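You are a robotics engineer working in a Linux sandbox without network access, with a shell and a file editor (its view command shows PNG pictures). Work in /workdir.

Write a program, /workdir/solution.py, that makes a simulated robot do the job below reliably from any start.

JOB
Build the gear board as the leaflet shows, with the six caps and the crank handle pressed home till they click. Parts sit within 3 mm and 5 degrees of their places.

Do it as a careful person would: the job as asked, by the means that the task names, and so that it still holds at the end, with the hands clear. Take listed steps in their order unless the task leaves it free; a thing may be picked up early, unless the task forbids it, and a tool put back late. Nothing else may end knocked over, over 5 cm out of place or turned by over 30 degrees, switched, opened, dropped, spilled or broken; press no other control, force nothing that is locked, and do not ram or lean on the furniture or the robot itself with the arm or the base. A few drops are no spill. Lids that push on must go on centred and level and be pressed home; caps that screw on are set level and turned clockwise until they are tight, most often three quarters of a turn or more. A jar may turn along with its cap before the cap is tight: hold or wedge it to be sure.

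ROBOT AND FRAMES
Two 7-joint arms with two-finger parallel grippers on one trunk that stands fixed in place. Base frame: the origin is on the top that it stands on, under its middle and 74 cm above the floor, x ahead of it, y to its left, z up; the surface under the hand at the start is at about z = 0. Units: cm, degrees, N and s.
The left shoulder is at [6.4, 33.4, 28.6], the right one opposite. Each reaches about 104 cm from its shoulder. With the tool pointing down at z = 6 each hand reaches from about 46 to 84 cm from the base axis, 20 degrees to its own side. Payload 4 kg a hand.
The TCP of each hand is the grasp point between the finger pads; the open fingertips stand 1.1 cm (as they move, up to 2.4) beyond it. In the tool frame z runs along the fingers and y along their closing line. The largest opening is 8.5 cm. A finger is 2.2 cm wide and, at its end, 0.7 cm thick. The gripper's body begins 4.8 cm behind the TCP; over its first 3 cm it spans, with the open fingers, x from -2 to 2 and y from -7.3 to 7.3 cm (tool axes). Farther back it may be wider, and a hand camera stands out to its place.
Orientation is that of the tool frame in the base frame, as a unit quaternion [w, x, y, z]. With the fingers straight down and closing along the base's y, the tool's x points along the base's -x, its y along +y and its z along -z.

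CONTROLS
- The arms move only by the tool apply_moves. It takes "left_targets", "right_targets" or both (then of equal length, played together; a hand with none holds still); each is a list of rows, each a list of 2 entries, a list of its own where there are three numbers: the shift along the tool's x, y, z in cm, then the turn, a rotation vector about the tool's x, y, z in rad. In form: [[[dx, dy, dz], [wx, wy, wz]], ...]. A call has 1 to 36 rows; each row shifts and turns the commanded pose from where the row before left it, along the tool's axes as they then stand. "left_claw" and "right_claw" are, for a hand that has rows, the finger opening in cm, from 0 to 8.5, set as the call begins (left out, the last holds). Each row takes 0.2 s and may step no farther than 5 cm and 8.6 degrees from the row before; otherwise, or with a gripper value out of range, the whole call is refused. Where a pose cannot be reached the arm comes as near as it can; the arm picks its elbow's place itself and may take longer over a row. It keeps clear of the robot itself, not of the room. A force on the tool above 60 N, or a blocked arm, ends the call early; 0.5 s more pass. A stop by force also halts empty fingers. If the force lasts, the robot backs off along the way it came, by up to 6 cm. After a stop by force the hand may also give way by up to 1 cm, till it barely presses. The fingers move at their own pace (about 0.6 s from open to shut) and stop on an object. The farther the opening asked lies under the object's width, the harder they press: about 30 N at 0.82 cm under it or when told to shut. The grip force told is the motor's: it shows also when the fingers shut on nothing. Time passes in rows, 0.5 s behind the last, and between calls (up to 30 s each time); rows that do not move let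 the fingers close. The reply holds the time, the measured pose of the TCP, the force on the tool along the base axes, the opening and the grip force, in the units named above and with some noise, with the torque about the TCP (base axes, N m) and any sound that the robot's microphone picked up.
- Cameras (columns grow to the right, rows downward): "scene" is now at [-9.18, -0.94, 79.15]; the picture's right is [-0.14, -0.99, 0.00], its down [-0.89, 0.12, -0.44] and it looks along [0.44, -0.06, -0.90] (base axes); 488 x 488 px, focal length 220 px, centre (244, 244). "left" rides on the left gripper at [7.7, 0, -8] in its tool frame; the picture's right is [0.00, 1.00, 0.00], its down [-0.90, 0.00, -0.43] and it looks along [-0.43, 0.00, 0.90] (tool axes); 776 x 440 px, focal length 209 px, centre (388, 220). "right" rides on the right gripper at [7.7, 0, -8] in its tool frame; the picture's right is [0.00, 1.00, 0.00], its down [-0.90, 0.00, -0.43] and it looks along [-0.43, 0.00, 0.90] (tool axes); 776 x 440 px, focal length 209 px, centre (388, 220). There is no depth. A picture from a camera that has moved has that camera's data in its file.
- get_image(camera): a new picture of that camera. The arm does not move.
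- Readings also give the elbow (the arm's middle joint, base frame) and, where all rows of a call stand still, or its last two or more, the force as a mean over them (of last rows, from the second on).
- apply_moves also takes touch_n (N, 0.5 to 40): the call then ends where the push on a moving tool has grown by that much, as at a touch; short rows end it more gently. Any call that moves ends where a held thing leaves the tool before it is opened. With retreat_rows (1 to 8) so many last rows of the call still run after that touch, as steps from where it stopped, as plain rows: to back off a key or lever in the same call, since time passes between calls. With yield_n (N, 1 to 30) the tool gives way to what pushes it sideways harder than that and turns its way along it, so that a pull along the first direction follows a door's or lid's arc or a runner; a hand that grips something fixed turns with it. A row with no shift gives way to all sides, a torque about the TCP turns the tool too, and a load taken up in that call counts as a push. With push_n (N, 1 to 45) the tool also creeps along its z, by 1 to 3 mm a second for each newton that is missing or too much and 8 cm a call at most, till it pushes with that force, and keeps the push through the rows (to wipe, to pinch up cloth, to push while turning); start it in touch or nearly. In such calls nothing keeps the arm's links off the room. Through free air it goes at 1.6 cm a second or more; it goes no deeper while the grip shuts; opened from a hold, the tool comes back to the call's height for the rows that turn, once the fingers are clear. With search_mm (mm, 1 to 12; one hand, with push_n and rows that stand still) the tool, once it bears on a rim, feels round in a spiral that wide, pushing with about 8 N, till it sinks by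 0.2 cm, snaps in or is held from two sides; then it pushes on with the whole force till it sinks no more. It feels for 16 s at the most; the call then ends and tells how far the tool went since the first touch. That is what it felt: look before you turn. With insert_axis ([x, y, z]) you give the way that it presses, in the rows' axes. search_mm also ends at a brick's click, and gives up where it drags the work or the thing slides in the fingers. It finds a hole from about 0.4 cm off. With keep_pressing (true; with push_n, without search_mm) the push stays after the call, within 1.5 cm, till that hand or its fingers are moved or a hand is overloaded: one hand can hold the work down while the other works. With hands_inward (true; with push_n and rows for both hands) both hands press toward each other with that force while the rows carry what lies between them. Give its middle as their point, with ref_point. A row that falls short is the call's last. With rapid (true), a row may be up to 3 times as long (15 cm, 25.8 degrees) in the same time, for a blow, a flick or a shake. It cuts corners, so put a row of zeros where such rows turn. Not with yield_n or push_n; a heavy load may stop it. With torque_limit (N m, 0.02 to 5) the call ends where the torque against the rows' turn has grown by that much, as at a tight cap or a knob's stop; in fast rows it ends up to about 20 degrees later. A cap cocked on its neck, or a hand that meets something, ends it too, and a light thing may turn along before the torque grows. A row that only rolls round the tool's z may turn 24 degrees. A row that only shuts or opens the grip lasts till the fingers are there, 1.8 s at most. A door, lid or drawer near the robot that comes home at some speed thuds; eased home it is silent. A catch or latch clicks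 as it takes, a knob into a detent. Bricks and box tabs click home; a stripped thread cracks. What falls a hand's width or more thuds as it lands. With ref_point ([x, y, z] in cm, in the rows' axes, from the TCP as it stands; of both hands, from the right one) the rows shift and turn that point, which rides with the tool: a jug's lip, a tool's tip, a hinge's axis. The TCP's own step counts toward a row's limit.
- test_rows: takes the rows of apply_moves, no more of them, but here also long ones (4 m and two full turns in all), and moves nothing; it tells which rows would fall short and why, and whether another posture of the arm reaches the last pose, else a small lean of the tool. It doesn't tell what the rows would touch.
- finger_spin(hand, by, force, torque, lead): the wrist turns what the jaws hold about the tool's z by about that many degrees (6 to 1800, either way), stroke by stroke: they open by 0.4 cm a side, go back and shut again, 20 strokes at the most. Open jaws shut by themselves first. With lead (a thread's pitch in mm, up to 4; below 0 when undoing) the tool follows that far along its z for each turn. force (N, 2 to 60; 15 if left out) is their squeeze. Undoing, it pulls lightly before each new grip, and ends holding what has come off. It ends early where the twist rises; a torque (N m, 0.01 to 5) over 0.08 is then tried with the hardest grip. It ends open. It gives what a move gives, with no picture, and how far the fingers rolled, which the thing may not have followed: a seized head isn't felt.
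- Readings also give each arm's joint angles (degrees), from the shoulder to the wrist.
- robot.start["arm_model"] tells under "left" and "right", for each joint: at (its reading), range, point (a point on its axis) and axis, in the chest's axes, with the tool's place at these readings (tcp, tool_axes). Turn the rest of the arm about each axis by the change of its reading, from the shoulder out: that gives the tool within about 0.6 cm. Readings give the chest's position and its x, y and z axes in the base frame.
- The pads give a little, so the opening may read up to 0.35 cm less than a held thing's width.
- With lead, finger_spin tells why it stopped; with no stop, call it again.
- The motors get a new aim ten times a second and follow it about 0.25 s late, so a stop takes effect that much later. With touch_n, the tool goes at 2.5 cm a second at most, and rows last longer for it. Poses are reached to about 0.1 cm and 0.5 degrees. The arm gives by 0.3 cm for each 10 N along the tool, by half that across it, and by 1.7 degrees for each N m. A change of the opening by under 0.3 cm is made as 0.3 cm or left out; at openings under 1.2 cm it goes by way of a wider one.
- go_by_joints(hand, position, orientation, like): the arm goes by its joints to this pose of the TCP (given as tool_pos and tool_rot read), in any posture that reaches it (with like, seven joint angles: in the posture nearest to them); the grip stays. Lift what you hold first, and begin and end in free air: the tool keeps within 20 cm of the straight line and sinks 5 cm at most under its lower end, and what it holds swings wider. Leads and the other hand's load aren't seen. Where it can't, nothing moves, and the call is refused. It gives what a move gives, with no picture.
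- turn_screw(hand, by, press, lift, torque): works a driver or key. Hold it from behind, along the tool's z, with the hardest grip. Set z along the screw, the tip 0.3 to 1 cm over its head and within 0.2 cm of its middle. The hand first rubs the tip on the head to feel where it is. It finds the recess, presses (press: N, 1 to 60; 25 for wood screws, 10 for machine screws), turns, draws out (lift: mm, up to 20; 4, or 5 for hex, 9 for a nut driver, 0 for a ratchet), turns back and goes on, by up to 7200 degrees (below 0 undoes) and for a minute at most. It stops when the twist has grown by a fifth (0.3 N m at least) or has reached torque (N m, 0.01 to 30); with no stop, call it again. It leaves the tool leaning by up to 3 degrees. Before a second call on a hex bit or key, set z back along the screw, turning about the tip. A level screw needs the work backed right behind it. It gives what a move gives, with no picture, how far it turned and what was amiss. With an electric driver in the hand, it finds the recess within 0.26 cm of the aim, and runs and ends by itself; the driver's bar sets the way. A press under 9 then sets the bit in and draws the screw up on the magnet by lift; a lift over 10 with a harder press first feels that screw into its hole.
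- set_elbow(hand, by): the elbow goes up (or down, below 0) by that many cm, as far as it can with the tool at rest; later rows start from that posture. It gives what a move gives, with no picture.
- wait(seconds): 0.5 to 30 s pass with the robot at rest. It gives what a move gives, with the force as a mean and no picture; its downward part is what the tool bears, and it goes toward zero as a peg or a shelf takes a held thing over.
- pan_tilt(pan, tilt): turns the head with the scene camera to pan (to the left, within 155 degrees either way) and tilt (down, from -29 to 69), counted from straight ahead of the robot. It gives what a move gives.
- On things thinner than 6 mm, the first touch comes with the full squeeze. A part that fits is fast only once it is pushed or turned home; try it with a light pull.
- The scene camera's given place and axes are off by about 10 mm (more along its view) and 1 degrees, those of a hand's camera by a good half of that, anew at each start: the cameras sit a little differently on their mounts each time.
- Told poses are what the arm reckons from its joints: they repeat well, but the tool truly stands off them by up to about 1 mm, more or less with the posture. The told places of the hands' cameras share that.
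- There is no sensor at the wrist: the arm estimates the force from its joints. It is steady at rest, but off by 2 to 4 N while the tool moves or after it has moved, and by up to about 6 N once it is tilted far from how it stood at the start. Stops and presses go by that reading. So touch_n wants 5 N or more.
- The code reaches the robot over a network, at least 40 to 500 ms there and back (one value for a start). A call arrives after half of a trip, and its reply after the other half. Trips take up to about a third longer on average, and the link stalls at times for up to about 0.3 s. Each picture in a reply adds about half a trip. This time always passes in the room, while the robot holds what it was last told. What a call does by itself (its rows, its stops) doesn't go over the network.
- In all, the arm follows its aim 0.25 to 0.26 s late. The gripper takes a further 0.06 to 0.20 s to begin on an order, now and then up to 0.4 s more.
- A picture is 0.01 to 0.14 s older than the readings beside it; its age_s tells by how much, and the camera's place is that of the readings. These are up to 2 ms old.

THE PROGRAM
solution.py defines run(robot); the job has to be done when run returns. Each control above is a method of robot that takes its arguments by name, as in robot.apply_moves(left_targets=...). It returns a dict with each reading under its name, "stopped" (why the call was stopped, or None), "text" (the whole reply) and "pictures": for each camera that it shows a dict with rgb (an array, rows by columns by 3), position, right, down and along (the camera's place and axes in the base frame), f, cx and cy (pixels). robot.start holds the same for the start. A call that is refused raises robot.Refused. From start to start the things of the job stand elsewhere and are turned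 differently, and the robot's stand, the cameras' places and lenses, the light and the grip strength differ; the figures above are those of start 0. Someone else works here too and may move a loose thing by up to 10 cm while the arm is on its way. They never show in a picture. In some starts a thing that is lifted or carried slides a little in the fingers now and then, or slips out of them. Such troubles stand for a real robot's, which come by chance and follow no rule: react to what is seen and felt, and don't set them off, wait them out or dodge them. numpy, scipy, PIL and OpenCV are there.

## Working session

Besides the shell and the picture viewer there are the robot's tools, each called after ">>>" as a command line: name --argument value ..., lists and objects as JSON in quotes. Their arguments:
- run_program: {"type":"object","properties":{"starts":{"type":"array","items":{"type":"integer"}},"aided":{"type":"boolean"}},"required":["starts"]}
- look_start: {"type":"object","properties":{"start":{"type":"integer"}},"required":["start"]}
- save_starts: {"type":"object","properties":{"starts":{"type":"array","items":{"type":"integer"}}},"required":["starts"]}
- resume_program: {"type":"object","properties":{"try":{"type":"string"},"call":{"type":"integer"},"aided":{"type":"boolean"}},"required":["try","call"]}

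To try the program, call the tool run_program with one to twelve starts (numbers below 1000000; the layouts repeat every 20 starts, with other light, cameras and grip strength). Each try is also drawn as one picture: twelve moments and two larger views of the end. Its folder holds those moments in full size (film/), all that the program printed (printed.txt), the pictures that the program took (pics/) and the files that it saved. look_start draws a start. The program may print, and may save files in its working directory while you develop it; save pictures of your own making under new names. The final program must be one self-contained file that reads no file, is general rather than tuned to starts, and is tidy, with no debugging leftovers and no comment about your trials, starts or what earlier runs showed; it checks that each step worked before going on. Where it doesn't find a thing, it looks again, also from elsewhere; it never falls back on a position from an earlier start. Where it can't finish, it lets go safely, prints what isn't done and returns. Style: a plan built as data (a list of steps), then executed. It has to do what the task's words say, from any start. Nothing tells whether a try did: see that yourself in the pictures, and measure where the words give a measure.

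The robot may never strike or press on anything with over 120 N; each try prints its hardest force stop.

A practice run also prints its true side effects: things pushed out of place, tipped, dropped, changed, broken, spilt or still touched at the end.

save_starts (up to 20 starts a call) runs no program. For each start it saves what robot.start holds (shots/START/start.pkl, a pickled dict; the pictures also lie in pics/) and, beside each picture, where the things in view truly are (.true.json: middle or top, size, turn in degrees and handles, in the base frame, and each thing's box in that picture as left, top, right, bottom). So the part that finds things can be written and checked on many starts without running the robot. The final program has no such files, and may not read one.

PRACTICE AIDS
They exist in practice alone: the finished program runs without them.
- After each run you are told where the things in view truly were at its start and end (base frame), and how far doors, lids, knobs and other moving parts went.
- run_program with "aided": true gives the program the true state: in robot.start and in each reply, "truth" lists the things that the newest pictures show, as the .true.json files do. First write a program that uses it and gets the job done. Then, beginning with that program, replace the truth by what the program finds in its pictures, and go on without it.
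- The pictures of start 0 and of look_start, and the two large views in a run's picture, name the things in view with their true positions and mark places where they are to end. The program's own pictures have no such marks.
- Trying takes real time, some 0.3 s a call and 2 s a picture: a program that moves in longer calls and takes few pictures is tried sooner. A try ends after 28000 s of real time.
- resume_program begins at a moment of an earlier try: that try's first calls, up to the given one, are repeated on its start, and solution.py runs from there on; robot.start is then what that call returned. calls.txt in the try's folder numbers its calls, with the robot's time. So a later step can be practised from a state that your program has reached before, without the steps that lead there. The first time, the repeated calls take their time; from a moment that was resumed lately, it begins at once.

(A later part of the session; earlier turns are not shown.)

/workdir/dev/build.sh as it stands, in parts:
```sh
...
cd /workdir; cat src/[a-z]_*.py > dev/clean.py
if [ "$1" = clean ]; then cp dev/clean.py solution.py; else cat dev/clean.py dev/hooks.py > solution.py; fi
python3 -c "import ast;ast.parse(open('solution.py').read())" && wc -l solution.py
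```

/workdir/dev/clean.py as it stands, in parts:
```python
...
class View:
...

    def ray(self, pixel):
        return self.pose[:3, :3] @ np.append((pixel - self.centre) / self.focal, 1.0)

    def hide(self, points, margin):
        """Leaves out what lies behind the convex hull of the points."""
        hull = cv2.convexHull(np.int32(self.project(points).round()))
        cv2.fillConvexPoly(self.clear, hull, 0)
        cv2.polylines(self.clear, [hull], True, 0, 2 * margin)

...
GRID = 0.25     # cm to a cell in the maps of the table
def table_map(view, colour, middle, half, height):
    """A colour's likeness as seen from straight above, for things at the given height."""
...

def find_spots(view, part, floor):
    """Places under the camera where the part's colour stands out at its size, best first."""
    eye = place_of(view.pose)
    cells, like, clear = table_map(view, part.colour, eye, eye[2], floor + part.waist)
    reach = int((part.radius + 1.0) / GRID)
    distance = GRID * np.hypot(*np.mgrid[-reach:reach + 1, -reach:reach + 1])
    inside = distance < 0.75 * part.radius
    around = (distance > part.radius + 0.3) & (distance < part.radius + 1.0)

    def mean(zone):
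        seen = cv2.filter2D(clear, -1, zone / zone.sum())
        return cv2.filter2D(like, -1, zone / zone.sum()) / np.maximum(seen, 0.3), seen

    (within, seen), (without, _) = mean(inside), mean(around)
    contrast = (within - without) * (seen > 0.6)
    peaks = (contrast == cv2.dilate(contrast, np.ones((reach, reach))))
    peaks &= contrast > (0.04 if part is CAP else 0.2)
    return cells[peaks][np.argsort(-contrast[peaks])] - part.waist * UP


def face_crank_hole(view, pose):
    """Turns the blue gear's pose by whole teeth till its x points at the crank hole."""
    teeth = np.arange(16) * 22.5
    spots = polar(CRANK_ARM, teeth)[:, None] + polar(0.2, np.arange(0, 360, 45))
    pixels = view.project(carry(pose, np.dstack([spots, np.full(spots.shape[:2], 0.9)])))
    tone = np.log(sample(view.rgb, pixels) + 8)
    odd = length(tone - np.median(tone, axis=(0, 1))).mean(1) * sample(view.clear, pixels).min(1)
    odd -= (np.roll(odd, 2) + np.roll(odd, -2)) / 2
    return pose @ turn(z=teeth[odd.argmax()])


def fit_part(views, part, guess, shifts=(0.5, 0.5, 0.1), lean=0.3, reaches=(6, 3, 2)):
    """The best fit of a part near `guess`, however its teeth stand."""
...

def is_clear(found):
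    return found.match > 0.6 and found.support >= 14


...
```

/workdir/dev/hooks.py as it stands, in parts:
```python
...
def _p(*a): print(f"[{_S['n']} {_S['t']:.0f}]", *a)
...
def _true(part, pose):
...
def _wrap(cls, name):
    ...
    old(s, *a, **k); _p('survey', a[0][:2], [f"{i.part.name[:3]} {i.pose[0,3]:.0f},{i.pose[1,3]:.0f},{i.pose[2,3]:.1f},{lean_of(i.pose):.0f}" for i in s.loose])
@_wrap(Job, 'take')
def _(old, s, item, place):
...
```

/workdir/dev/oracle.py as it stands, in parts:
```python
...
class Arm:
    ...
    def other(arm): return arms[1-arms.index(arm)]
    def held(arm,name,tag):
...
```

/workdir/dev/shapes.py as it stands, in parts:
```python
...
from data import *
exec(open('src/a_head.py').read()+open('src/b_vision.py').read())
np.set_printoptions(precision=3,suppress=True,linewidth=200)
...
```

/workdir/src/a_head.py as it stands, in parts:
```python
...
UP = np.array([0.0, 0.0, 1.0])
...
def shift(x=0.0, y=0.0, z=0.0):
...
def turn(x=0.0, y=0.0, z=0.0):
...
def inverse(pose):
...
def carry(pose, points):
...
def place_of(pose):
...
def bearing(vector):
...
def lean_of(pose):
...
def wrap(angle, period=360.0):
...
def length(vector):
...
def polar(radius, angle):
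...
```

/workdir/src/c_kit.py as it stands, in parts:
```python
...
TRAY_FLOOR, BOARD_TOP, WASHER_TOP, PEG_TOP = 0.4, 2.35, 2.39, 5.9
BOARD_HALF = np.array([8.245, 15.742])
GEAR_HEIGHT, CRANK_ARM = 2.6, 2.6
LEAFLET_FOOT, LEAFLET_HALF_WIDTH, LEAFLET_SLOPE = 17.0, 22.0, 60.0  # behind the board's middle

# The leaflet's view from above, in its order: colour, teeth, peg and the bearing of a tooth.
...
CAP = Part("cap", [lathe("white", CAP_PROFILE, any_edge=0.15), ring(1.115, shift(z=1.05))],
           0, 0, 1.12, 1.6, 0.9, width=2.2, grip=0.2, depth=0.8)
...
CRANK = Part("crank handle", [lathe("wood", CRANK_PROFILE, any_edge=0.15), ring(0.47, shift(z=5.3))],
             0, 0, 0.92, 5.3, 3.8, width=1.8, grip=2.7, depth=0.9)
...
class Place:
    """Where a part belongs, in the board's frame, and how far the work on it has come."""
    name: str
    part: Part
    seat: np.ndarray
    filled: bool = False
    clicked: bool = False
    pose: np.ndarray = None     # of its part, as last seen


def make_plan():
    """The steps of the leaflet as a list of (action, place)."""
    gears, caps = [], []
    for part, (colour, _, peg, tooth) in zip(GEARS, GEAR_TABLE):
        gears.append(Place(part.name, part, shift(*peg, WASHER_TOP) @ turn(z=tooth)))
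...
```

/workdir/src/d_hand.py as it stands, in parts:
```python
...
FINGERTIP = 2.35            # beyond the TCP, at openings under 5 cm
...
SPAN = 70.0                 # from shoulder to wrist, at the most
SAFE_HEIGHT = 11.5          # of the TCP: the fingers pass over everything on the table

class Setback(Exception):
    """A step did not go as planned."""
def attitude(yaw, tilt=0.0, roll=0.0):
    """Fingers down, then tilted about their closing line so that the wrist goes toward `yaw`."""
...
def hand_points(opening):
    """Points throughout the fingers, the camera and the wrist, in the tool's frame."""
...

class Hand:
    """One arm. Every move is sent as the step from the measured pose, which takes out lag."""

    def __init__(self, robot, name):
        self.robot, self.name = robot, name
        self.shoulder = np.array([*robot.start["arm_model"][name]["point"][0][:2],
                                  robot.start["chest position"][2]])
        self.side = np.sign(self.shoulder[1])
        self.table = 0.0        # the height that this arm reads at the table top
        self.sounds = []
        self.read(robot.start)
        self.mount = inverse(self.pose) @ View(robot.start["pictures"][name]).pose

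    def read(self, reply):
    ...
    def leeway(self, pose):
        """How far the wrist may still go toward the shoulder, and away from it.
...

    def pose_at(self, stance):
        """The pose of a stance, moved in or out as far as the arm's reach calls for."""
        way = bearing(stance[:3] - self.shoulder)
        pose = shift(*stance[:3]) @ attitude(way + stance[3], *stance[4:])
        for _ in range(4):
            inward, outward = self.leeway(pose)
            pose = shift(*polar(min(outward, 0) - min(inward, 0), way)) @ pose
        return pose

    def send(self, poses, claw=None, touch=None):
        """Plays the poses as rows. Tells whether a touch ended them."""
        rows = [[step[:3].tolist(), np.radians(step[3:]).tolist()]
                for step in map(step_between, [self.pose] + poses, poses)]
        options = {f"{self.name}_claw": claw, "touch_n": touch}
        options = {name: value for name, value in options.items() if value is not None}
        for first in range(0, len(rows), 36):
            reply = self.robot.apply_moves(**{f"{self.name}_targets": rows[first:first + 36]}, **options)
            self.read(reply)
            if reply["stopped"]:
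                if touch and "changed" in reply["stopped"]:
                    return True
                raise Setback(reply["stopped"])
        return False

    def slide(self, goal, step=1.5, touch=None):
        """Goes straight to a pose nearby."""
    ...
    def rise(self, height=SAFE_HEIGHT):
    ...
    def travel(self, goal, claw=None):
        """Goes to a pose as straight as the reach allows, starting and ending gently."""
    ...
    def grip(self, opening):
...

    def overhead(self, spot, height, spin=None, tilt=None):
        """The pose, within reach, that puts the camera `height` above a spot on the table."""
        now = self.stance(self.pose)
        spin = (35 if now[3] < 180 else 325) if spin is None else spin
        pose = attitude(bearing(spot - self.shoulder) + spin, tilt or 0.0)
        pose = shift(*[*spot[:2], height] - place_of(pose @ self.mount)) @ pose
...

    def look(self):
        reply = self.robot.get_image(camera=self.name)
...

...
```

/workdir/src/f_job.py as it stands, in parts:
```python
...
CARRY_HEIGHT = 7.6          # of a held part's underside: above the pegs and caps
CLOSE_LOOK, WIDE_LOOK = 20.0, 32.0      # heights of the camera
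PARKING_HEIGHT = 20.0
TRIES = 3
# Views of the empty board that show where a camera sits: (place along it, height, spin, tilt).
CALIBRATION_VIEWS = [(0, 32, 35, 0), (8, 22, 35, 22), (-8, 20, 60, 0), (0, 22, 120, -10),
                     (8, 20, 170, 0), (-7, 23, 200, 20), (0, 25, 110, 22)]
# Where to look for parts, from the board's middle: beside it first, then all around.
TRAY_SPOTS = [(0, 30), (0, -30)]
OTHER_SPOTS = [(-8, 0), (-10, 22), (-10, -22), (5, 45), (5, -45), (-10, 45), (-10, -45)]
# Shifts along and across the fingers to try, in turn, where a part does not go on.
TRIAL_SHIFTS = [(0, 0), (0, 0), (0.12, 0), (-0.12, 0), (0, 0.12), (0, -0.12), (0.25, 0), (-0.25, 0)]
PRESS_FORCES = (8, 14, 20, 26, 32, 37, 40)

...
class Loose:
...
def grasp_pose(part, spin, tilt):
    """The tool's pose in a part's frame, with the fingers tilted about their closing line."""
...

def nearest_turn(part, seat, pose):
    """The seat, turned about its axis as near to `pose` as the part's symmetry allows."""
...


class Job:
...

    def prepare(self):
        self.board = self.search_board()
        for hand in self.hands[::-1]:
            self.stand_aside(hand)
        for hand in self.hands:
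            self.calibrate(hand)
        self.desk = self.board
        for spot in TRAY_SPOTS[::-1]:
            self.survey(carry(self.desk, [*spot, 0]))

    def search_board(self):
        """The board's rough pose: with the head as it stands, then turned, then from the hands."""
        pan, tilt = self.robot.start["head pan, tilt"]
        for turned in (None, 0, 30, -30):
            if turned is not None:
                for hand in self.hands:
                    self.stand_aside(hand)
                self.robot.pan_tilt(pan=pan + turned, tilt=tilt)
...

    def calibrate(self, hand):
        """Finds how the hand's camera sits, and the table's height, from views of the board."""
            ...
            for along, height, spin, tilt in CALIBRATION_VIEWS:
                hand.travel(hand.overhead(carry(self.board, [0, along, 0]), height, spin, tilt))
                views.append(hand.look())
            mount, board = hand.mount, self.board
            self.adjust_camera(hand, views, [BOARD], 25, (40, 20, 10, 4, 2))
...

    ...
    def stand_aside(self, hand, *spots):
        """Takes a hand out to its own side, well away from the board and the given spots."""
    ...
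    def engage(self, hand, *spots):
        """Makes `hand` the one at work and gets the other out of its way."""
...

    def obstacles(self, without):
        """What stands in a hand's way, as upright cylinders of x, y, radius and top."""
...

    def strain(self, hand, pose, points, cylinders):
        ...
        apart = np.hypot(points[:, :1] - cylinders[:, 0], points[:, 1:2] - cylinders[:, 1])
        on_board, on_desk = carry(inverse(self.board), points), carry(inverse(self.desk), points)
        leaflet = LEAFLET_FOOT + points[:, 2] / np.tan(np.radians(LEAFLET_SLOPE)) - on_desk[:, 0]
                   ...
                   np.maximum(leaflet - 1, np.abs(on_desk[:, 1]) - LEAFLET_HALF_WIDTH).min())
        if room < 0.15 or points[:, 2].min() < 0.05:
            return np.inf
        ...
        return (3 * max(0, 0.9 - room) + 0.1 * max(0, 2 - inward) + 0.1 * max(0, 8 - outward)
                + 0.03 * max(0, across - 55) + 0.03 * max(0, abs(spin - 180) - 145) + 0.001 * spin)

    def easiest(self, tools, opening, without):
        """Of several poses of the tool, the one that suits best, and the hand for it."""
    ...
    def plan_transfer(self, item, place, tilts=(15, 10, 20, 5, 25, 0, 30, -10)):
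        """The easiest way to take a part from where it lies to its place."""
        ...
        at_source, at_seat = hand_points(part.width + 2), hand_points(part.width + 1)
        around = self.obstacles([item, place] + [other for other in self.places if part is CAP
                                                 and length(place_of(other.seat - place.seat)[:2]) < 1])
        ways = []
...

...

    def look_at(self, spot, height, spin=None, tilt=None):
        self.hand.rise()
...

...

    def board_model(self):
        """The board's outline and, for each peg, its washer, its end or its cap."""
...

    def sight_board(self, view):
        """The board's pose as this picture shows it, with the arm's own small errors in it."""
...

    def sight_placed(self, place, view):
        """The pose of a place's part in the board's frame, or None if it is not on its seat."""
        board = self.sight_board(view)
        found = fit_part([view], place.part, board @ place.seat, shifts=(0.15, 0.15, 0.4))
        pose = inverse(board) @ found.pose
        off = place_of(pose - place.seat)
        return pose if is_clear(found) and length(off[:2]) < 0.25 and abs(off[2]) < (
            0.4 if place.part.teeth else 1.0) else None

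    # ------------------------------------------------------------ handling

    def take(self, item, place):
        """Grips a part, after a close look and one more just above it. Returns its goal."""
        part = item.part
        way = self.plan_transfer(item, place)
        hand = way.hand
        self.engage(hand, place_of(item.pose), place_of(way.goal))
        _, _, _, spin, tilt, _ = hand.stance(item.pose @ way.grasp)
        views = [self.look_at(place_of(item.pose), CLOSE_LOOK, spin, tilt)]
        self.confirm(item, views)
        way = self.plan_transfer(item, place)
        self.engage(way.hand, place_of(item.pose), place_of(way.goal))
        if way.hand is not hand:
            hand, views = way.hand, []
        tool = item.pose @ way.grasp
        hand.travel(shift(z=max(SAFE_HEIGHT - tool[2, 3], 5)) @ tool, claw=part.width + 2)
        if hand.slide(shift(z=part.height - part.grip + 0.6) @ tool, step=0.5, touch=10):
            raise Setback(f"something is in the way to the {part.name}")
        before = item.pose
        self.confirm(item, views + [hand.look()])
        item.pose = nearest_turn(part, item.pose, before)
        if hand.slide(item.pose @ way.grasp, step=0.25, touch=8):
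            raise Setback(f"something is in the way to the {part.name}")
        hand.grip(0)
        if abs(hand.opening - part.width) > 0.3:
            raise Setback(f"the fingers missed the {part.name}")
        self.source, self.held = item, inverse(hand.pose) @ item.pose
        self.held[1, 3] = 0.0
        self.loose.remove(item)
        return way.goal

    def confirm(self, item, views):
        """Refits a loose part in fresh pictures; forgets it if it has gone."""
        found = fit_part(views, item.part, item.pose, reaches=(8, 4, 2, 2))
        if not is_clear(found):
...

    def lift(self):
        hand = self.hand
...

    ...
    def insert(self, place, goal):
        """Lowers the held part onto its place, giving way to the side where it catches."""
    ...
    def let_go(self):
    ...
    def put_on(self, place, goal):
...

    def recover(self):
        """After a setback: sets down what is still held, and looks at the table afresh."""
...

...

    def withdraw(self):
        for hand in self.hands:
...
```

View /workdir/dev/a.png

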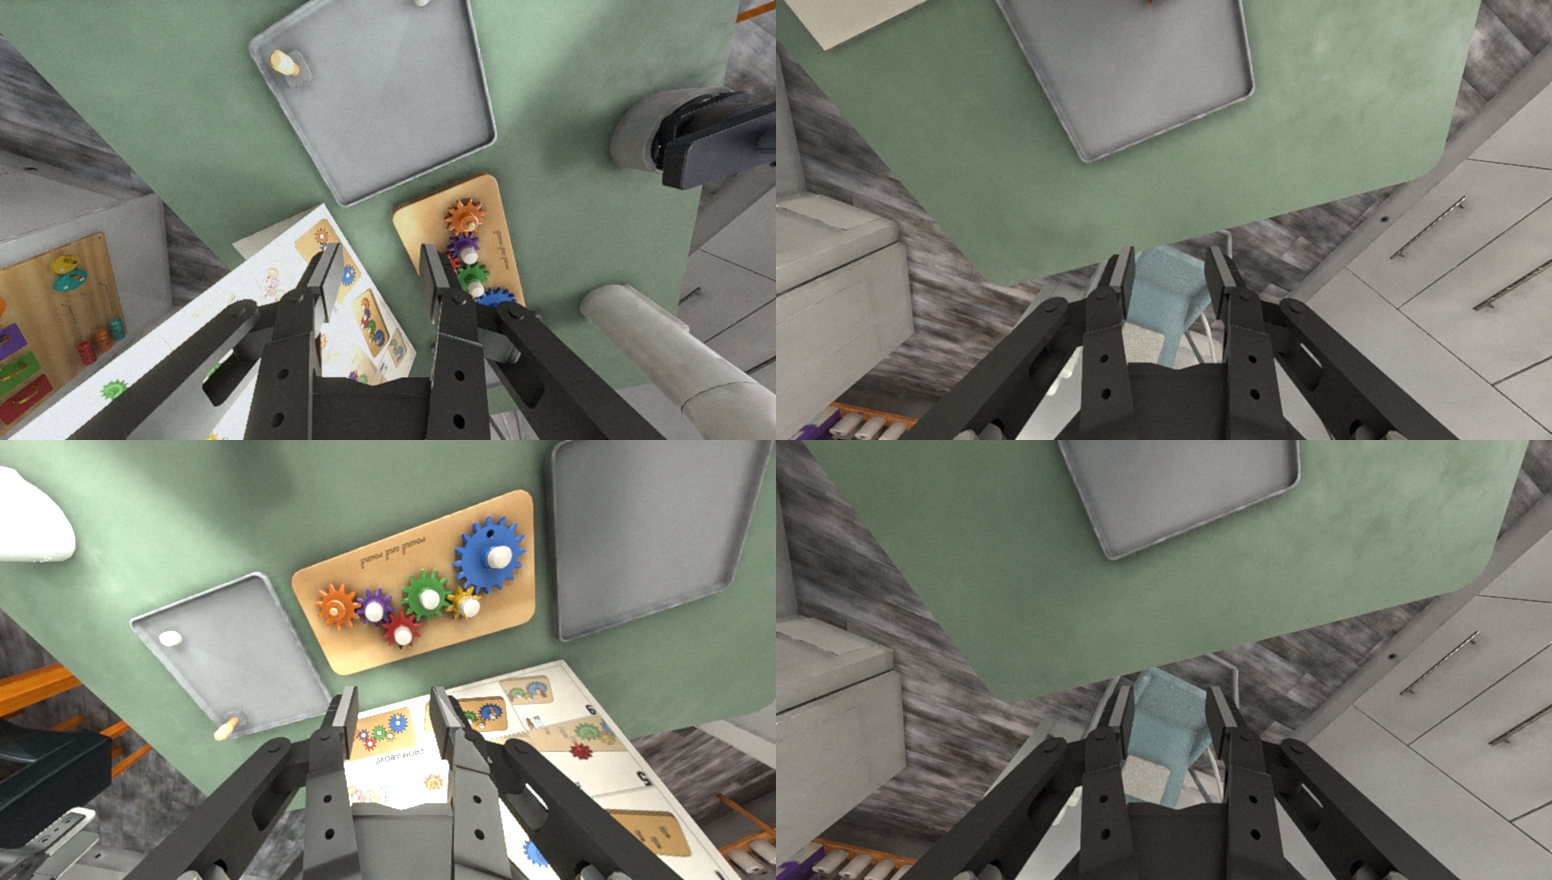

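```bash
cd /workdir && cat > dev/ed.py <<'E'
def sub(f,a,b):
    s=open(f).read(); assert s.count(a)==1,(f,a,s.count(a)); open(f,'w').write(s.replace(a,b))
def between(f,a,b,new):
    s=open(f).read(); assert s.count(a)==1,(f,a,s.count(a)); i=s.index(a); j=s.index(b,i) if b else len(s); open(f,'w').write(s[:i]+new+s[j:])
A,V,C,H,F,J,K='src/a_head.py','src/b_vision.py','src/c_kit.py','src/d_hand.py','src/e_find.py','src/f_job.py','dev/hooks.py'
E
python3 - <<'E'
import sys; sys.path.insert(0,'dev')
from ed import *
between(V,"    def ray(self","    def hide(","")
sub(C,"LEAFLET_FOOT, LEAFLET_HALF_WIDTH, LEAFLET_SLOPE = 17.0, 22.0, 60.0  # behind the board's middle\n",
"""FLOORS = np.array([0.0, TRAY_FLOOR, BOARD_TOP])
HOLDER_FLOOR = 0.6
# The leaflet leans back behind the board: its x is its thickness, y its width and z its height.
LEAFLET = shift(17.3) @ turn(y=30)
LEAFLET_HALF_WIDTH, LEAFLET_HEIGHT = 21.5, 31.0
""")
sub(H,"SAFE_HEIGHT = 11.5 ","SIGHT_LINE = np.array([0, -0.36, 0.93])     # in a hand's camera: well clear of the fingers\nSAFE_HEIGHT = 11.5 ")
sub(H,"        self.sounds = []\n","        self.leaflet = None\n        self.sounds = []\n")
sub(H,"class Hand:",'''HAND_POINTS = hand_points(5.0)


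class Hand:''')
between(H,"    def pose_at(","    def send(",'''    def room_to_leaflet(self, pose):
        if self.leaflet is None:
            return np.inf
        x, y, z = carry(inverse(self.leaflet) @ pose, HAND_POINTS).T
        return np.max([-x, np.abs(y) - LEAFLET_HALF_WIDTH - 2, z - LEAFLET_HEIGHT - 2], axis=0).min()

    def pose_at(self, stance):
        """The pose of a stance, moved as far as the arm's reach and the leaflet call for."""
        way = bearing(stance[:3] - self.shoulder)
        pose = shift(*stance[:3]) @ attitude(way + stance[3], *stance[4:])
        for _ in range(4):
            inward, outward = self.leeway(pose)
            pose = shift(*polar(min(outward, 0) - min(inward, 0), way)) @ pose
            pose = shift(min(self.room_to_leaflet(pose) - 1.5, 0)) @ pose
        return pose

''')
between(H,"    def overhead(","    def look(",'''    def vantage(self, spot, distance, spin=45, tilt=0, roll=0):
        """The pose within reach, with about this attitude, whose camera has a spot well in view."""
        poses = []
        for leaning in np.arange(-20, 41, 5):
            ideal = attitude(bearing(spot - self.shoulder) + spin, leaning, roll)
            ideal = shift(*spot - carry(ideal @ self.mount, distance * SIGHT_LINE)) @ ideal
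            stance = self.stance(ideal)
            stance[2] = max(stance[2], SAFE_HEIGHT + 0.06 * abs(roll))
            stance[3] = np.clip(spin + wrap(stance[3] - spin), 20, 340)
            pose = self.pose_at(stance)
            poses.append((length(place_of(pose - ideal)[:2]) + 0.15 * abs(leaning - tilt), pose))
        return min(poses, key=lambda pair: pair[0])[1]

''')
between(F,"def find_spots(","def face_crank_hole(",'''def find_spots(views, part, middle, half):
    """Points where the part's colour stands out at its size in all views, best first."""
    reach = int((part.radius + 1.0) / GRID)
    distance = GRID * np.hypot(*np.mgrid[-reach:reach + 1, -reach:reach + 1])
    inside = distance < 0.75 * part.radius
    around = (distance > part.radius + 0.3) & (distance < part.radius + 1.0)

    def contrast_at(view, height):
        cells, like, clear = table_map(view, part.colour, middle, half + reach * GRID, height)
        within, without, seen, seen_around = (cv2.filter2D(image, -1, zone / zone.sum())
                                              for image in (like, clear) for zone in (inside, around))
        contrast = within / np.maximum(seen, 0.3) - without / np.maximum(seen_around, 0.3)
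        return np.dstack([cells, contrast * (seen > 0.6)])

    layers = np.array([np.min([contrast_at(view, height) for view in views], axis=0)
                       for height in np.arange(0.5, 6.6, 0.5)])
    best = np.take_along_axis(layers, layers[..., 3:].argmax(0)[None], 0)[0]
    contrast = best[..., 3]
    peaks = best[(contrast == cv2.dilate(contrast, np.ones((reach, reach))))
                 & (contrast > (0.04 if part is CAP else 0.12))
                 & (length(best[..., :2] - middle[:2]) < half)]
    return peaks[np.argsort(-peaks[:, 3]), :3]


''')
between(F,"def is_clear(",None,'''def fit_tumbled(views, part, point):
    """The best fit of a part that lies around a point in any attitude."""
    leans = (25, 50, 130, 155) if part.teeth else (45, 90, 135)
    turns = [np.eye(4), turn(y=180)] + [turn(*polar(lean, way)) for lean in leans
                                        for way in range(0, 360, 30 if lean == 90 else 60)]
    middle = shift(z=-part.waist)
    fits = [fit_part(views, part, shift(*point) @ tumble @ middle, [0.5] * 3, 15, (7, 4)) for tumble in turns]
    fits = sorted(fits, key=lambda found: -found.match)[:6]
    return max((fit_part(views, part, found.pose, [0.3] * 3, 8, (4, 3, 2, 2)) for found in fits),
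               key=lambda found: found.match)


def settled(part, pose):
    """The pose made level and set on its floor, where it is all but so."""
    floors = np.append(FLOORS, HOLDER_FLOOR) if part is CRANK else FLOORS
    floor = floors[np.abs(floors - pose[2, 3]).argmin()]
    if lean_of(pose) > 3 or abs(floor - pose[2, 3]) > 0.3:
        return pose
    return shift(*place_of(pose)[:2], floor) @ turn(z=bearing(pose[:3, 0]))


def is_clear(found):
    return found.match > 0.6 and found.support >= 14 * len(found.edges)


''')
between(J,"CALIBRATION_VIEWS","# Shifts along",'''CALIBRATION_VIEWS = [(0, 32, 35, 0), (8, 22, 35, 22), (-8, 20, 60, 0), (0, 22, 120, -10),
                     (8, 20, 170, 0), (-7, 23, 200, 20), (0, 25, 110, 22)]
# Where to look for parts, from the board's middle: beside it first, then all around.
TRAY_SPOTS = [(1, -31), (1, 31)]
OTHER_SPOTS = [(0, 10), (0, -10)] + [(x, y) for y in (10, -10, 30, -30, 48, -48) for x in (10, -12)]
SURVEY_RADIUS = 14.5
''')
sub(J,"PRESS_FORCES = (8, 14, 20, 26, 32, 37, 40)","# Ever firmer presses: the force that ends each, and its step, which adds to that force.\nPRESSES = [(16, 0.1), (28, 0.1), (40, 0.1), (40, 0.22)]")
sub(J,"TRIES = 3","TRIES = 5")
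sub(J,"CLOSE_LOOK, WIDE_LOOK = 20.0, 32.0      # heights of the camera","CLOSE_LOOK, WIDE_LOOK = 19.0, 33.0      # distances of the camera")
between(J,"    def prepare(","    def search_board(",'''    def prepare(self):
        self.board = self.search_board()
        self.note_desk()
        for hand in self.hands[::-1]:
            self.stand_aside(hand)
        for hand in self.hands:
            self.calibrate(hand)
        self.note_desk()
        for spot in TRAY_SPOTS:
            self.survey(carry(self.desk, [*spot, 0]))

    def note_desk(self):
        self.desk = self.board
        for hand in self.hands:
            hand.leaflet = self.desk @ LEAFLET

''')
sub(J,"""                hand.travel(hand.overhead(carry(self.board, [0, along, 0]), height, spin, tilt))
                views.append(hand.look())
""","""                views.append(self.look_at(carry(self.board, [0, along, 0]), height, spin, tilt))
""")
between(J,"        on_board, on_desk = carry(","        if room < 0.15",'''        over_board = np.abs(carry(inverse(self.board), points)) - [*BOARD_HALF, BOARD_TOP - 0.5]
        room = min(np.maximum(apart - cylinders[:, 2], points[:, 2:] - cylinders[:, 3]).min(),
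                   over_board.max(1).min(), hand.room_to_leaflet(pose) - 1)
''')
sub(J,"+ 0.03 * max(0, across - 55)","+ 0.04 * max(0, across - 45)")
between(J,"    def look_at(","    def board_model(",'''    def look_at(self, spot, distance, spin=45, tilt=0, roll=0):
        self.hand.rise()
        self.hand.travel(self.hand.vantage(spot, distance, spin, tilt, roll))
        return self.hand.look()

    def engage_nearest(self, spot):
        self.engage(min(self.hands, key=lambda hand: length(spot - hand.shoulder)
                        + 12 * (hand is not self.hand)), spot)

    def is_spoken_for(self, part, point, view):
        """Whether what shows at a point is the leaflet's print or something on its place."""
        eye, end = carry(inverse(self.hand.leaflet), [place_of(view.pose), point])
        _, across, up = eye + (end - eye) * eye[0] / (eye[0] - end[0])
        if eye[0] < 0 < end[0] + 0.5 and abs(across) < LEAFLET_HALF_WIDTH and up < LEAFLET_HEIGHT:
            return True
        on_board = carry(inverse(self.board), point)
        return any(length(on_board - place_of(place.seat))[()] < 2.2 or
                   length((on_board - place_of(place.seat))[:2]) < 1.3 and not part.teeth
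                   for place in self.places if place.filled != (part is CAP and place.part.teeth > 0))

    def missing(self, part):
        """How many parts of this kind are neither on their places nor known to lie somewhere."""
        return (sum(place.part is part and not place.filled for place in self.places)
                - sum(item.part is part for item in self.loose))

    def note(self, part, pose):
        middle = carry(pose, part.waist * UP)
        self.loose = [item for item in self.loose if item.part is not part
                      or part is CAP and length(carry(item.pose, part.waist * UP) - middle) > 1.2]
        self.loose.append(Loose(part, settled(part, pose)))

    def survey(self, spot, sought=None):
        """Notes the parts that stand around a spot; looks closer where `sought` may have tumbled."""
        self.engage_nearest(spot)
        views = [self.look_at(spot, WIDE_LOOK, roll=roll) for roll in (-12, 12)]
        self.loose = [item for item in self.loose
                      if length((place_of(item.pose) - spot)[:2]) > SURVEY_RADIUS - 3]
        doubtful = []
        for part in dict.fromkeys(place.part for place in self.places if not place.filled):
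            points = [point for point in find_spots(views, part, spot, SURVEY_RADIUS)
                      if not self.is_spoken_for(part, point, views[0])]
            for point in points[:10 if part is CAP else 2]:
                found = fit_part(views, part, shift(*point - part.waist * UP), [0.5] * 3, reaches=(4, 3, 2))
                if is_clear(found) and np.abs(FLOORS - found.pose[2, 3]).min() < 0.5:
                    self.note(part, found.pose)
                elif part is sought:
                    doubtful.append(point)
        for point in doubtful[:3]:
            if self.missing(sought) > 0:
                self.examine(sought, point)

    def examine(self, part, point):
        """Looks at a point from three sides and notes the part there, however it lies."""
        self.engage_nearest(point)
        views = [self.look_at(point, CLOSE_LOOK, 45, tilt, roll)
                 for tilt, roll in ((0, 25), (30, 0), (0, -25))]
        for point in find_spots(views, part, point, 2.5)[:1]:
            found = fit_tumbled(views, part, point)
            if is_clear(found):
                self.note(part, found.pose)

    def find_loose(self, part):
        """The nearest loose part of this kind. Where one is missing, looks all over the table."""
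        for spot in TRAY_SPOTS + OTHER_SPOTS:
            if self.missing(part) > 0:
                self.survey(carry(self.desk, [*spot, 0]), part)
        known = [item for item in self.loose if item.part is part]
        if not known:
            raise Setback(f"no {part.name} is to be found")
        return min(known, key=lambda item: length(place_of(item.pose - self.board)))

''')
between(J,"    def is_spoken_for(","    def missing(",'''    def is_spoken_for(self, part, point, view):
        """Whether what shows at a point is the leaflet's print or belongs to the board."""
        eye, end = carry(inverse(self.hand.leaflet), [place_of(view.pose), point])
        _, across, up = eye + (end - eye) * eye[0] / (eye[0] - end[0])
        if eye[0] < 0 < end[0] + 0.5 and abs(across) < LEAFLET_HALF_WIDTH and up < LEAFLET_HEIGHT:
            return True
        on_board = carry(inverse(self.board), point)
        return not part.teeth and any(
            length((on_board - place_of(place.seat))[:2]) < 1.2 for place in self.places
            if (place.filled if place.part is CAP else not place.filled and place.part.teeth))

''')
between(J,"    def sight_placed(","    # ------------------------------------------------------------ handling",'''    def sight_placed(self, place, view):
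        """The pose of a place's part in the board's frame, or None if it is not on its peg."""
        board = self.sight_board(view)
        found = max((fit_part([view], place.part, board @ place.seat @ shift(z=raised), (0.1, 0.1, 0.4))
                     for raised in (0, 0.9)), key=lambda found: found.match)
        pose = inverse(board) @ found.pose
        off = place_of(pose - place.seat)
        return pose if is_clear(found) and length(off[:2]) < 0.25 and -0.5 < off[2] < 1.4 else None

''')
between(J,"    def take(","    def lift(",'''    def take(self, item, place):
        """Grips a part, after a close look and one more just above it. Returns its goal."""
        part = item.part
        way = self.plan_transfer(item, place)
        hand = way.hand
        self.engage(hand, place_of(item.pose), place_of(way.goal))
        _, _, _, spin, tilt, _ = hand.stance(item.pose @ way.grasp)
        self.confirm(item, self.look_at(place_of(item.pose), CLOSE_LOOK, spin, min(tilt, 20)))
        tool = item.pose @ way.grasp
        above = shift(*item.pose[:3, 2] * (part.height - part.grip + 0.6)) @ tool
        hand.travel(shift(z=max(SAFE_HEIGHT - above[2, 3], 1.5)) @ above, claw=part.width + 2)
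        if hand.slide(above, step=0.5, touch=10):
            raise Setback(f"something is in the way to the {part.name}")
        self.confirm(item, hand.look())
        if hand.slide(item.pose @ way.grasp, step=0.25, touch=8):
            raise Setback(f"something is in the way to the {part.name}")
        hand.grip(0)
        if abs(hand.opening - part.width) > 0.3:
            raise Setback(f"the fingers missed the {part.name}")
        self.source, self.held = item, inverse(hand.pose) @ item.pose
        self.held[1, 3] -= carry(self.held, (part.grip + 0.5) * UP)[1]
        self.loose.remove(item)
        return way.goal

    def confirm(self, item, view):
        """Refits a loose part in a fresh picture; forgets it if it has gone."""
        found = fit_part([view], item.part, item.pose, (0.5, 0.5, 0.05), reaches=(8, 4, 2, 2))
        if not is_clear(found):
            self.loose.remove(item)
            raise Setback(f"the {item.part.name} is no longer where it was")
        item.pose = settled(item.part, nearest_turn(item.part, found.pose, item.pose))

''')
between(J,"    def recover(","    def withdraw(",'''    def put_back(self):
        hand = self.hand
        self.lift()
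        tool = self.source.pose @ inverse(self.held)
        hand.travel(shift(z=CARRY_HEIGHT - self.source.pose[2, 3]) @ tool)
        hand.slide(shift(z=1.2) @ tool, touch=8)
        hand.slide(shift(z=-0.6) @ tool, step=0.12, touch=5)
        self.let_go()

    def recover(self, place):
        """After a setback: sets down what is still held, and looks at the work afresh."""
        hand = self.hand
        hand.grip(None)
        if self.source and hand.opening > self.source.part.width - 0.4:
            self.put_back()
        spot = place_of(hand.pose) * [1, 1, 0]
        self.source = self.held = None
        hand.grip(max(hand.opening, 4.5))
        if not self.check(place):
            self.survey(spot, place.part)

    # ------------------------------------------------------------ the steps

    def check(self, place):
        """Looks at a place, if need be twice, and tells whether its part is on it."""
        spot = place_of(self.board @ place.seat)
        self.engage_nearest(spot) if length(spot - self.hand.shoulder) > 62 else self.engage(self.hand, spot)
        spin = np.clip(self.hand.stance(self.hand.pose)[3], 30, 330)
        place.filled = True
        for tilt, roll in ((15, 0), (10, 15)):
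            place.pose = self.sight_placed(place, self.look_at(spot, CLOSE_LOOK - 3, spin, tilt, roll))
            if place.pose is not None:
                return True
        place.filled = place.clicked = False
        return False

    def fit(self, place):
        if not place.filled:
            self.put_on(place, self.take(self.find_loose(place.part), place))
            if not self.check(place):
                raise Setback(f"the {place.name} is not on its seat")

    def mesh(self, place):
        """Turns a gear on its peg till it is down and its teeth stand as the leaflet shows."""
        self.fit(place)
        part = place.part
        raised, turned = place.errors()
        if raised < 0.5 and abs(turned) < 2.0:
            return
        found = place.seat @ shift(z=raised * (raised > 0.5)) @ turn(z=turned)
        hand, tool = self.easiest([(0.02 * abs(tilt - 15), self.board @ found @ grasp_pose(part, spin, tilt))
                                   for spin in range(0, 360, 12) for tilt in (0, 15, 25)],
                                  part.width + 1.2, self.stacked_on(place))
        grasp = inverse(self.board @ found) @ tool
        hand.travel(shift(z=SAFE_HEIGHT - tool[2, 3]) @ tool, claw=part.width + 1.2)
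        board = self.sight_board(hand.look())
        if hand.slide(board @ found @ grasp, step=0.3, touch=8):
            raise Setback(f"something is in the way to the {part.name}")
        hand.grip(part.width - 0.3)
        seat = board @ place.seat
        hand.slide(seat @ turn(z=-turned) @ inverse(seat) @ hand.pose, step=0.1)
        if raised > 0.5:
            hand.slide(shift(z=-raised - 0.3) @ hand.pose, step=0.12, touch=5)
        hand.grip(part.width + 1.2)
        if not self.check(place) or place.errors()[0] > 0.5 or abs(place.errors()[1]) > 2.5:
            raise Setback(f"the {part.name} does not mesh")

    def press(self, place):
        """Presses a cap or the crank handle with shut fingertips, ever harder till it clicks."""
        self.fit(place)
        if place.clicked:
            return
        top = self.board @ shift(*place_of(place.pose)[:2], place.seat[2, 3] + place.part.height)
        hand, tool = self.easiest([(0.03 * tilt + 0.5 * (tilt > 0), top @ pressing_pose(spin, tilt))
                                   for spin in range(0, 360, 15) for tilt in (0, 10, 15, 20, 25)],
                                  0, self.stacked_on(place))
        hand.travel(shift(z=max(SAFE_HEIGHT - tool[2, 3], 1.5)) @ tool, claw=0)
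        hand.slide(shift(z=1.0) @ tool, step=0.5)
        hand.slide(shift(z=0.8) @ tool)
        hand.sounds.clear()
        for force, step in PRESSES:
            hand.slide(shift(z=-2.8) @ hand.pose, step=step, touch=force)
            if hand.sounds:
                break
        is_down = abs(hand.pose[2, 3] - tool[2, 3]) < 0.3
        hand.rise()
        hand.grip(4.5)
        place.clicked = hand.sounds[-1] != "pop" if hand.sounds else is_down
        if not place.clicked:
            raise Setback(f"the {place.name} has not clicked")

    def inspect(self, place):
        """A last look at a place; whatever has come amiss there is put right."""
        self.check(place)
        self.mesh(place) if place.part.teeth else self.press(place)

    def perform(self, action, place):
        """Carries out a step; after a setback it takes stock and tries again."""
        for attempt in range(TRIES):
            try:
                if attempt:
                    self.recover(place)
                return getattr(self, action)(place)
            except Setback as setback:
                print(f"{action} {place.name}: {setback}")
        raise Setback(f"{action} {place.name} has failed {TRIES} times")

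''')
sub(J,"def nearest_turn(",'''def pressing_pose(spin, tilt):
    """The tool's pose that sets the shut fingertips, or their lower edge, on the origin."""
    return attitude(spin, tilt) @ shift(1.0 * np.sign(tilt), 0, -FINGERTIP)


def nearest_turn(''')
sub(J,"""self.obstacles([item, place] + [other for other in self.places if part is CAP
                                                 and length(place_of(other.seat - place.seat)[:2]) < 1])""","self.obstacles([item] + self.stacked_on(place))")
sub(J,"    def obstacles(",'''    def stacked_on(self, place):
        """A place and the other one on the same peg."""
        return [other for other in self.places if length(place_of(other.seat - place.seat)[:2]) < 1]

    def obstacles(''')
sub(C,"    pose: np.ndarray = None     # of its part, as last seen\n",'''    pose: np.ndarray = None     # of its part, as last seen

    def errors(self):
        """By how much a gear stands too high, and by how much it is turned."""
        off = inverse(self.seat) @ self.pose
        return off[2, 3], wrap(bearing(off[:3, 0]), self.part.period)
''')
sub(K,"@_wrap(Job, 'take')","""@_wrap(Job, 'examine')
def _(old, s, part, pt):
    old(s, part, pt); i = s.loose[-1] if s.loose else None; _p('examine', part.name, pt, i and (i.part.name, i.pose[:3,3], i.pose[:3,2], _true(i.part, i.pose)))
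@_wrap(Job, 'take')""")
E
dev/build.sh; python3 -c "
import sys; sys.path.insert(0,'dev')
from clean import *
print(carry(pressing_pose(0,20),[[1.1,0,FINGERTIP],[-1.1,0,FINGERTIP],[0,0,-30]]))"
```

```text
1252 solution.pyTraceback (most recent call last):
  File "<stdin>", line 99, in <module>
  File "/workdir/dev/ed.py", line 4, in between
    s=open(f).read(); assert s.count(a)==1,(f,a,s.count(a)); i=s.index(a); j=s.index(b,i) if b else len(s); open(f,'w').write(s[:i]+new+s[j:])
                             ^^^^^^^^^^^^^
AssertionError: ('src/f_job.py', 'CALIBRATION_VIEWS', 2)
Traceback (most recent call last):
  File "<string>", line 4, in <module>
    print(carry(pressing_pose(0,20),[[1.1,0,FINGERTIP],[-1.1,0,FINGERTIP],[0,0,-30]]))
                ^^^^^^^^^^^^^
NameError: name 'pressing_pose' is not defined
```

>>> run_program --starts '[3,5,9]' --aided true

```text
start 3: the program ran to its end; ended at 9 s after 3 calls; force stops 0; side effects: none; picture: runs/010_start3/film.png
truly, at the start (base frame, cm): gear board middle [22.9, -17.0, 3.0], turned -90.0 degrees; blue gear middle [31.1, 10.1, 1.7], turned -88.0 degrees; yellow gear middle [31.2, 21.3, 1.7], turned -51.0 degrees; green gear middle [32.5, -41.5, 1.7], turned -16.0 degrees; red gear middle [19.1, 8.6, 1.7], turned 23.0 degrees; purple gear middle [19.5, -41.3, 1.7], turned 58.0 degrees; orange gear middle [19.2, 20.2, 1.7], turned 97.0 degrees; peg cap middle [17.3, -49.0, 1.2], turned -135.0 degrees; peg cap middle [17.3, -54.8, 1.2], turned -135.0 degrees; peg cap middle [22.9, -49.0, 1.2], turned -135.0 degrees; peg cap middle [22.9, -54.8, 1.2], turned -135.0 degrees; peg cap middle [28.5, -49.0, 1.2], turned -135.0 degrees; peg cap middle [28.5, -54.8, 1.2], turned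 -135.0 degrees; crank handle middle [34.0, -54.5, 3.3], turned -135.0 degrees; leaflet middle [50.0, -17.0, 13.3], turned -90.0 degrees; grey cap tray middle [25.5, -47.5, 0.8], turned -90.0 degrees
truly, at the end (base frame, cm): gear board middle [22.9, -17.0, 3.0], turned -90.0 degrees; blue gear middle [31.1, 10.1, 1.7], turned -88.0 degrees; yellow gear middle [31.2, 21.3, 1.7], turned -51.0 degrees; green gear middle [32.5, -41.5, 1.7], turned -16.0 degrees; red gear middle [19.1, 8.6, 1.7], turned 23.0 degrees; purple gear middle [19.5, -41.3, 1.7], turned 58.0 degrees; orange gear middle [19.2, 20.2, 1.7], turned 97.0 degrees; peg cap middle [17.3, -49.0, 1.2], turned -135.0 degrees; peg cap middle [17.3, -54.8, 1.2], turned -135.0 degrees; peg cap middle [22.9, -49.0, 1.2], turned -135.0 degrees; peg cap middle [22.9, -54.8, 1.2], turned -135.0 degrees; peg cap middle [28.5, -49.0, 1.2], turned -135.0 degrees; peg cap middle [28.5, -54.8, 1.2], turned -135.0 degrees; crank handle middle [34.0, -54.5, 3.3], turned -135.0 degrees; grey cap tray middle [25.5, -47.5, 0.8], turned -90.0 degrees; grey gear tray middle [24.9, 14.8, 0.7], turned -88.0 degrees

start 5: the program ran to its end; ended at 6 s after 2 calls; force stops 0; side effects: none; picture: runs/010_start5/film.png
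truly, at the start (base frame, cm): gear board middle [26.4, -13.4, 3.0], turned -90.0 degrees; blue gear middle [35.3, 14.5, 1.7], turned -84.0 degrees; yellow gear middle [34.7, 25.7, 1.7], turned -47.0 degrees; green gear middle [36.0, -38.0, 1.7], turned -16.0 degrees; red gear middle [23.5, 12.2, 1.7], turned 27.0 degrees; purple gear middle [23.0, -37.7, 1.7], turned 58.0 degrees; orange gear middle [22.8, 23.8, 1.7], turned 101.0 degrees; peg cap middle [20.8, -45.5, 1.2], turned -135.0 degrees; peg cap middle [20.8, -51.3, 1.2], turned -135.0 degrees; peg cap middle [26.4, -45.5, 1.2], turned -135.0 degrees; peg cap middle [26.4, -51.3, 1.2], turned -135.0 degrees; peg cap middle [32.0, -45.5, 1.2], turned -135.0 degrees; peg cap middle [32.0, -51.3, 1.2], turned -135.0 degrees; crank handle middle [37.5, -51.0, 3.3], turned -135.0 degrees; leaflet middle [53.8, -13.4, 13.3], turned -91.0 degrees; grey cap tray middle [29.0, -44.0, 0.8], turned -90.0 degrees
truly, at the end (base frame, cm): gear board middle [26.4, -13.4, 3.0], turned -90.0 degrees; blue gear middle [35.3, 14.5, 1.7], turned -84.0 degrees; yellow gear middle [34.7, 25.7, 1.7], turned -47.0 degrees; green gear middle [36.0, -38.0, 1.7], turned -16.0 degrees; red gear middle [23.5, 12.2, 1.7], turned 27.0 degrees; purple gear middle [23.0, -37.7, 1.7], turned 58.0 degrees; orange gear middle [22.8, 23.8, 1.7], turned 101.0 degrees; peg cap middle [20.8, -45.5, 1.2], turned -135.0 degrees; peg cap middle [20.8, -51.3, 1.2], turned -135.0 degrees; peg cap middle [26.4, -45.5, 1.2], turned -135.0 degrees; peg cap middle [26.4, -51.3, 1.2], turned -135.0 degrees; peg cap middle [32.0, -45.5, 1.2], turned -135.0 degrees; peg cap middle [32.0, -51.3, 1.2], turned -135.0 degrees; crank handle middle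 [37.5, -51.0, 3.3], turned -135.0 degrees; grey gear tray middle [28.8, 18.8, 0.7], turned -84.0 degrees; grey cap tray middle [29.0, -44.0, 0.8], turned -90.0 degrees

start 9: the program ran to its end; ended at 20 s after 4 calls; force stops 0; side effects: none; picture: runs/010_start9/film.png
truly, at the start (base frame, cm): gear board middle [30.0, 11.3, 3.0], turned -90.0 degrees; blue gear middle [38.5, 36.9, 1.7], turned -90.0 degrees; yellow gear middle [39.0, 48.1, 1.7], turned -53.0 degrees; green gear middle [39.5, -13.2, 1.7], turned -16.0 degrees; red gear middle [26.5, 35.9, 1.7], turned 21.0 degrees; purple gear middle [26.6, -13.0, 1.7], turned 58.0 degrees; orange gear middle [27.0, 47.4, 1.7], turned 95.0 degrees; peg cap middle [24.3, -20.7, 1.2], turned -135.0 degrees; peg cap middle [24.3, -26.5, 1.2], turned -135.0 degrees; peg cap middle [29.9, -20.7, 1.2], turned -135.0 degrees; peg cap middle [29.9, -26.5, 1.2], turned -135.0 degrees; peg cap middle [35.5, -20.7, 1.2], turned -135.0 degrees; peg cap middle [35.5, -26.5, 1.2], turned -135.0 degrees; crank handle middle [41.0, -26.2, 3.3], turned -135.0 degrees; leaflet middle [57.4, 11.2, 13.3], turned -89.0 degrees; grey cap tray middle [32.5, -19.2, 0.8], turned -90.0 degrees
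truly, at the end (base frame, cm): gear board middle [30.0, 11.3, 3.0], turned -90.0 degrees; blue gear middle [38.5, 36.9, 1.7], turned -90.0 degrees; yellow gear middle [39.0, 48.1, 1.7], turned -53.0 degrees; green gear middle [39.5, -13.2, 1.7], turned -16.0 degrees; red gear middle [26.5, 35.9, 1.7], turned 21.0 degrees; purple gear middle [26.6, -13.0, 1.7], turned 58.0 degrees; orange gear middle [27.0, 47.4, 1.7], turned 95.0 degrees; peg cap middle [24.3, -20.7, 1.2], turned -135.0 degrees; peg cap middle [24.3, -26.5, 1.2], turned -135.0 degrees; peg cap middle [29.9, -20.7, 1.2], turned -135.0 degrees; peg cap middle [29.9, -26.5, 1.2], turned -135.0 degrees; peg cap middle [35.5, -20.7, 1.2], turned -135.0 degrees; peg cap middle [35.5, -26.5, 1.2], turned -135.0 degrees; crank handle middle [41.0, -26.2, 3.3], turned -135.0 degrees; grey gear tray middle [32.5, 41.9, 0.7], turned -90.0 degrees; grey cap tray middle [32.5, -19.2, 0.8], turned -90.0 degrees
```

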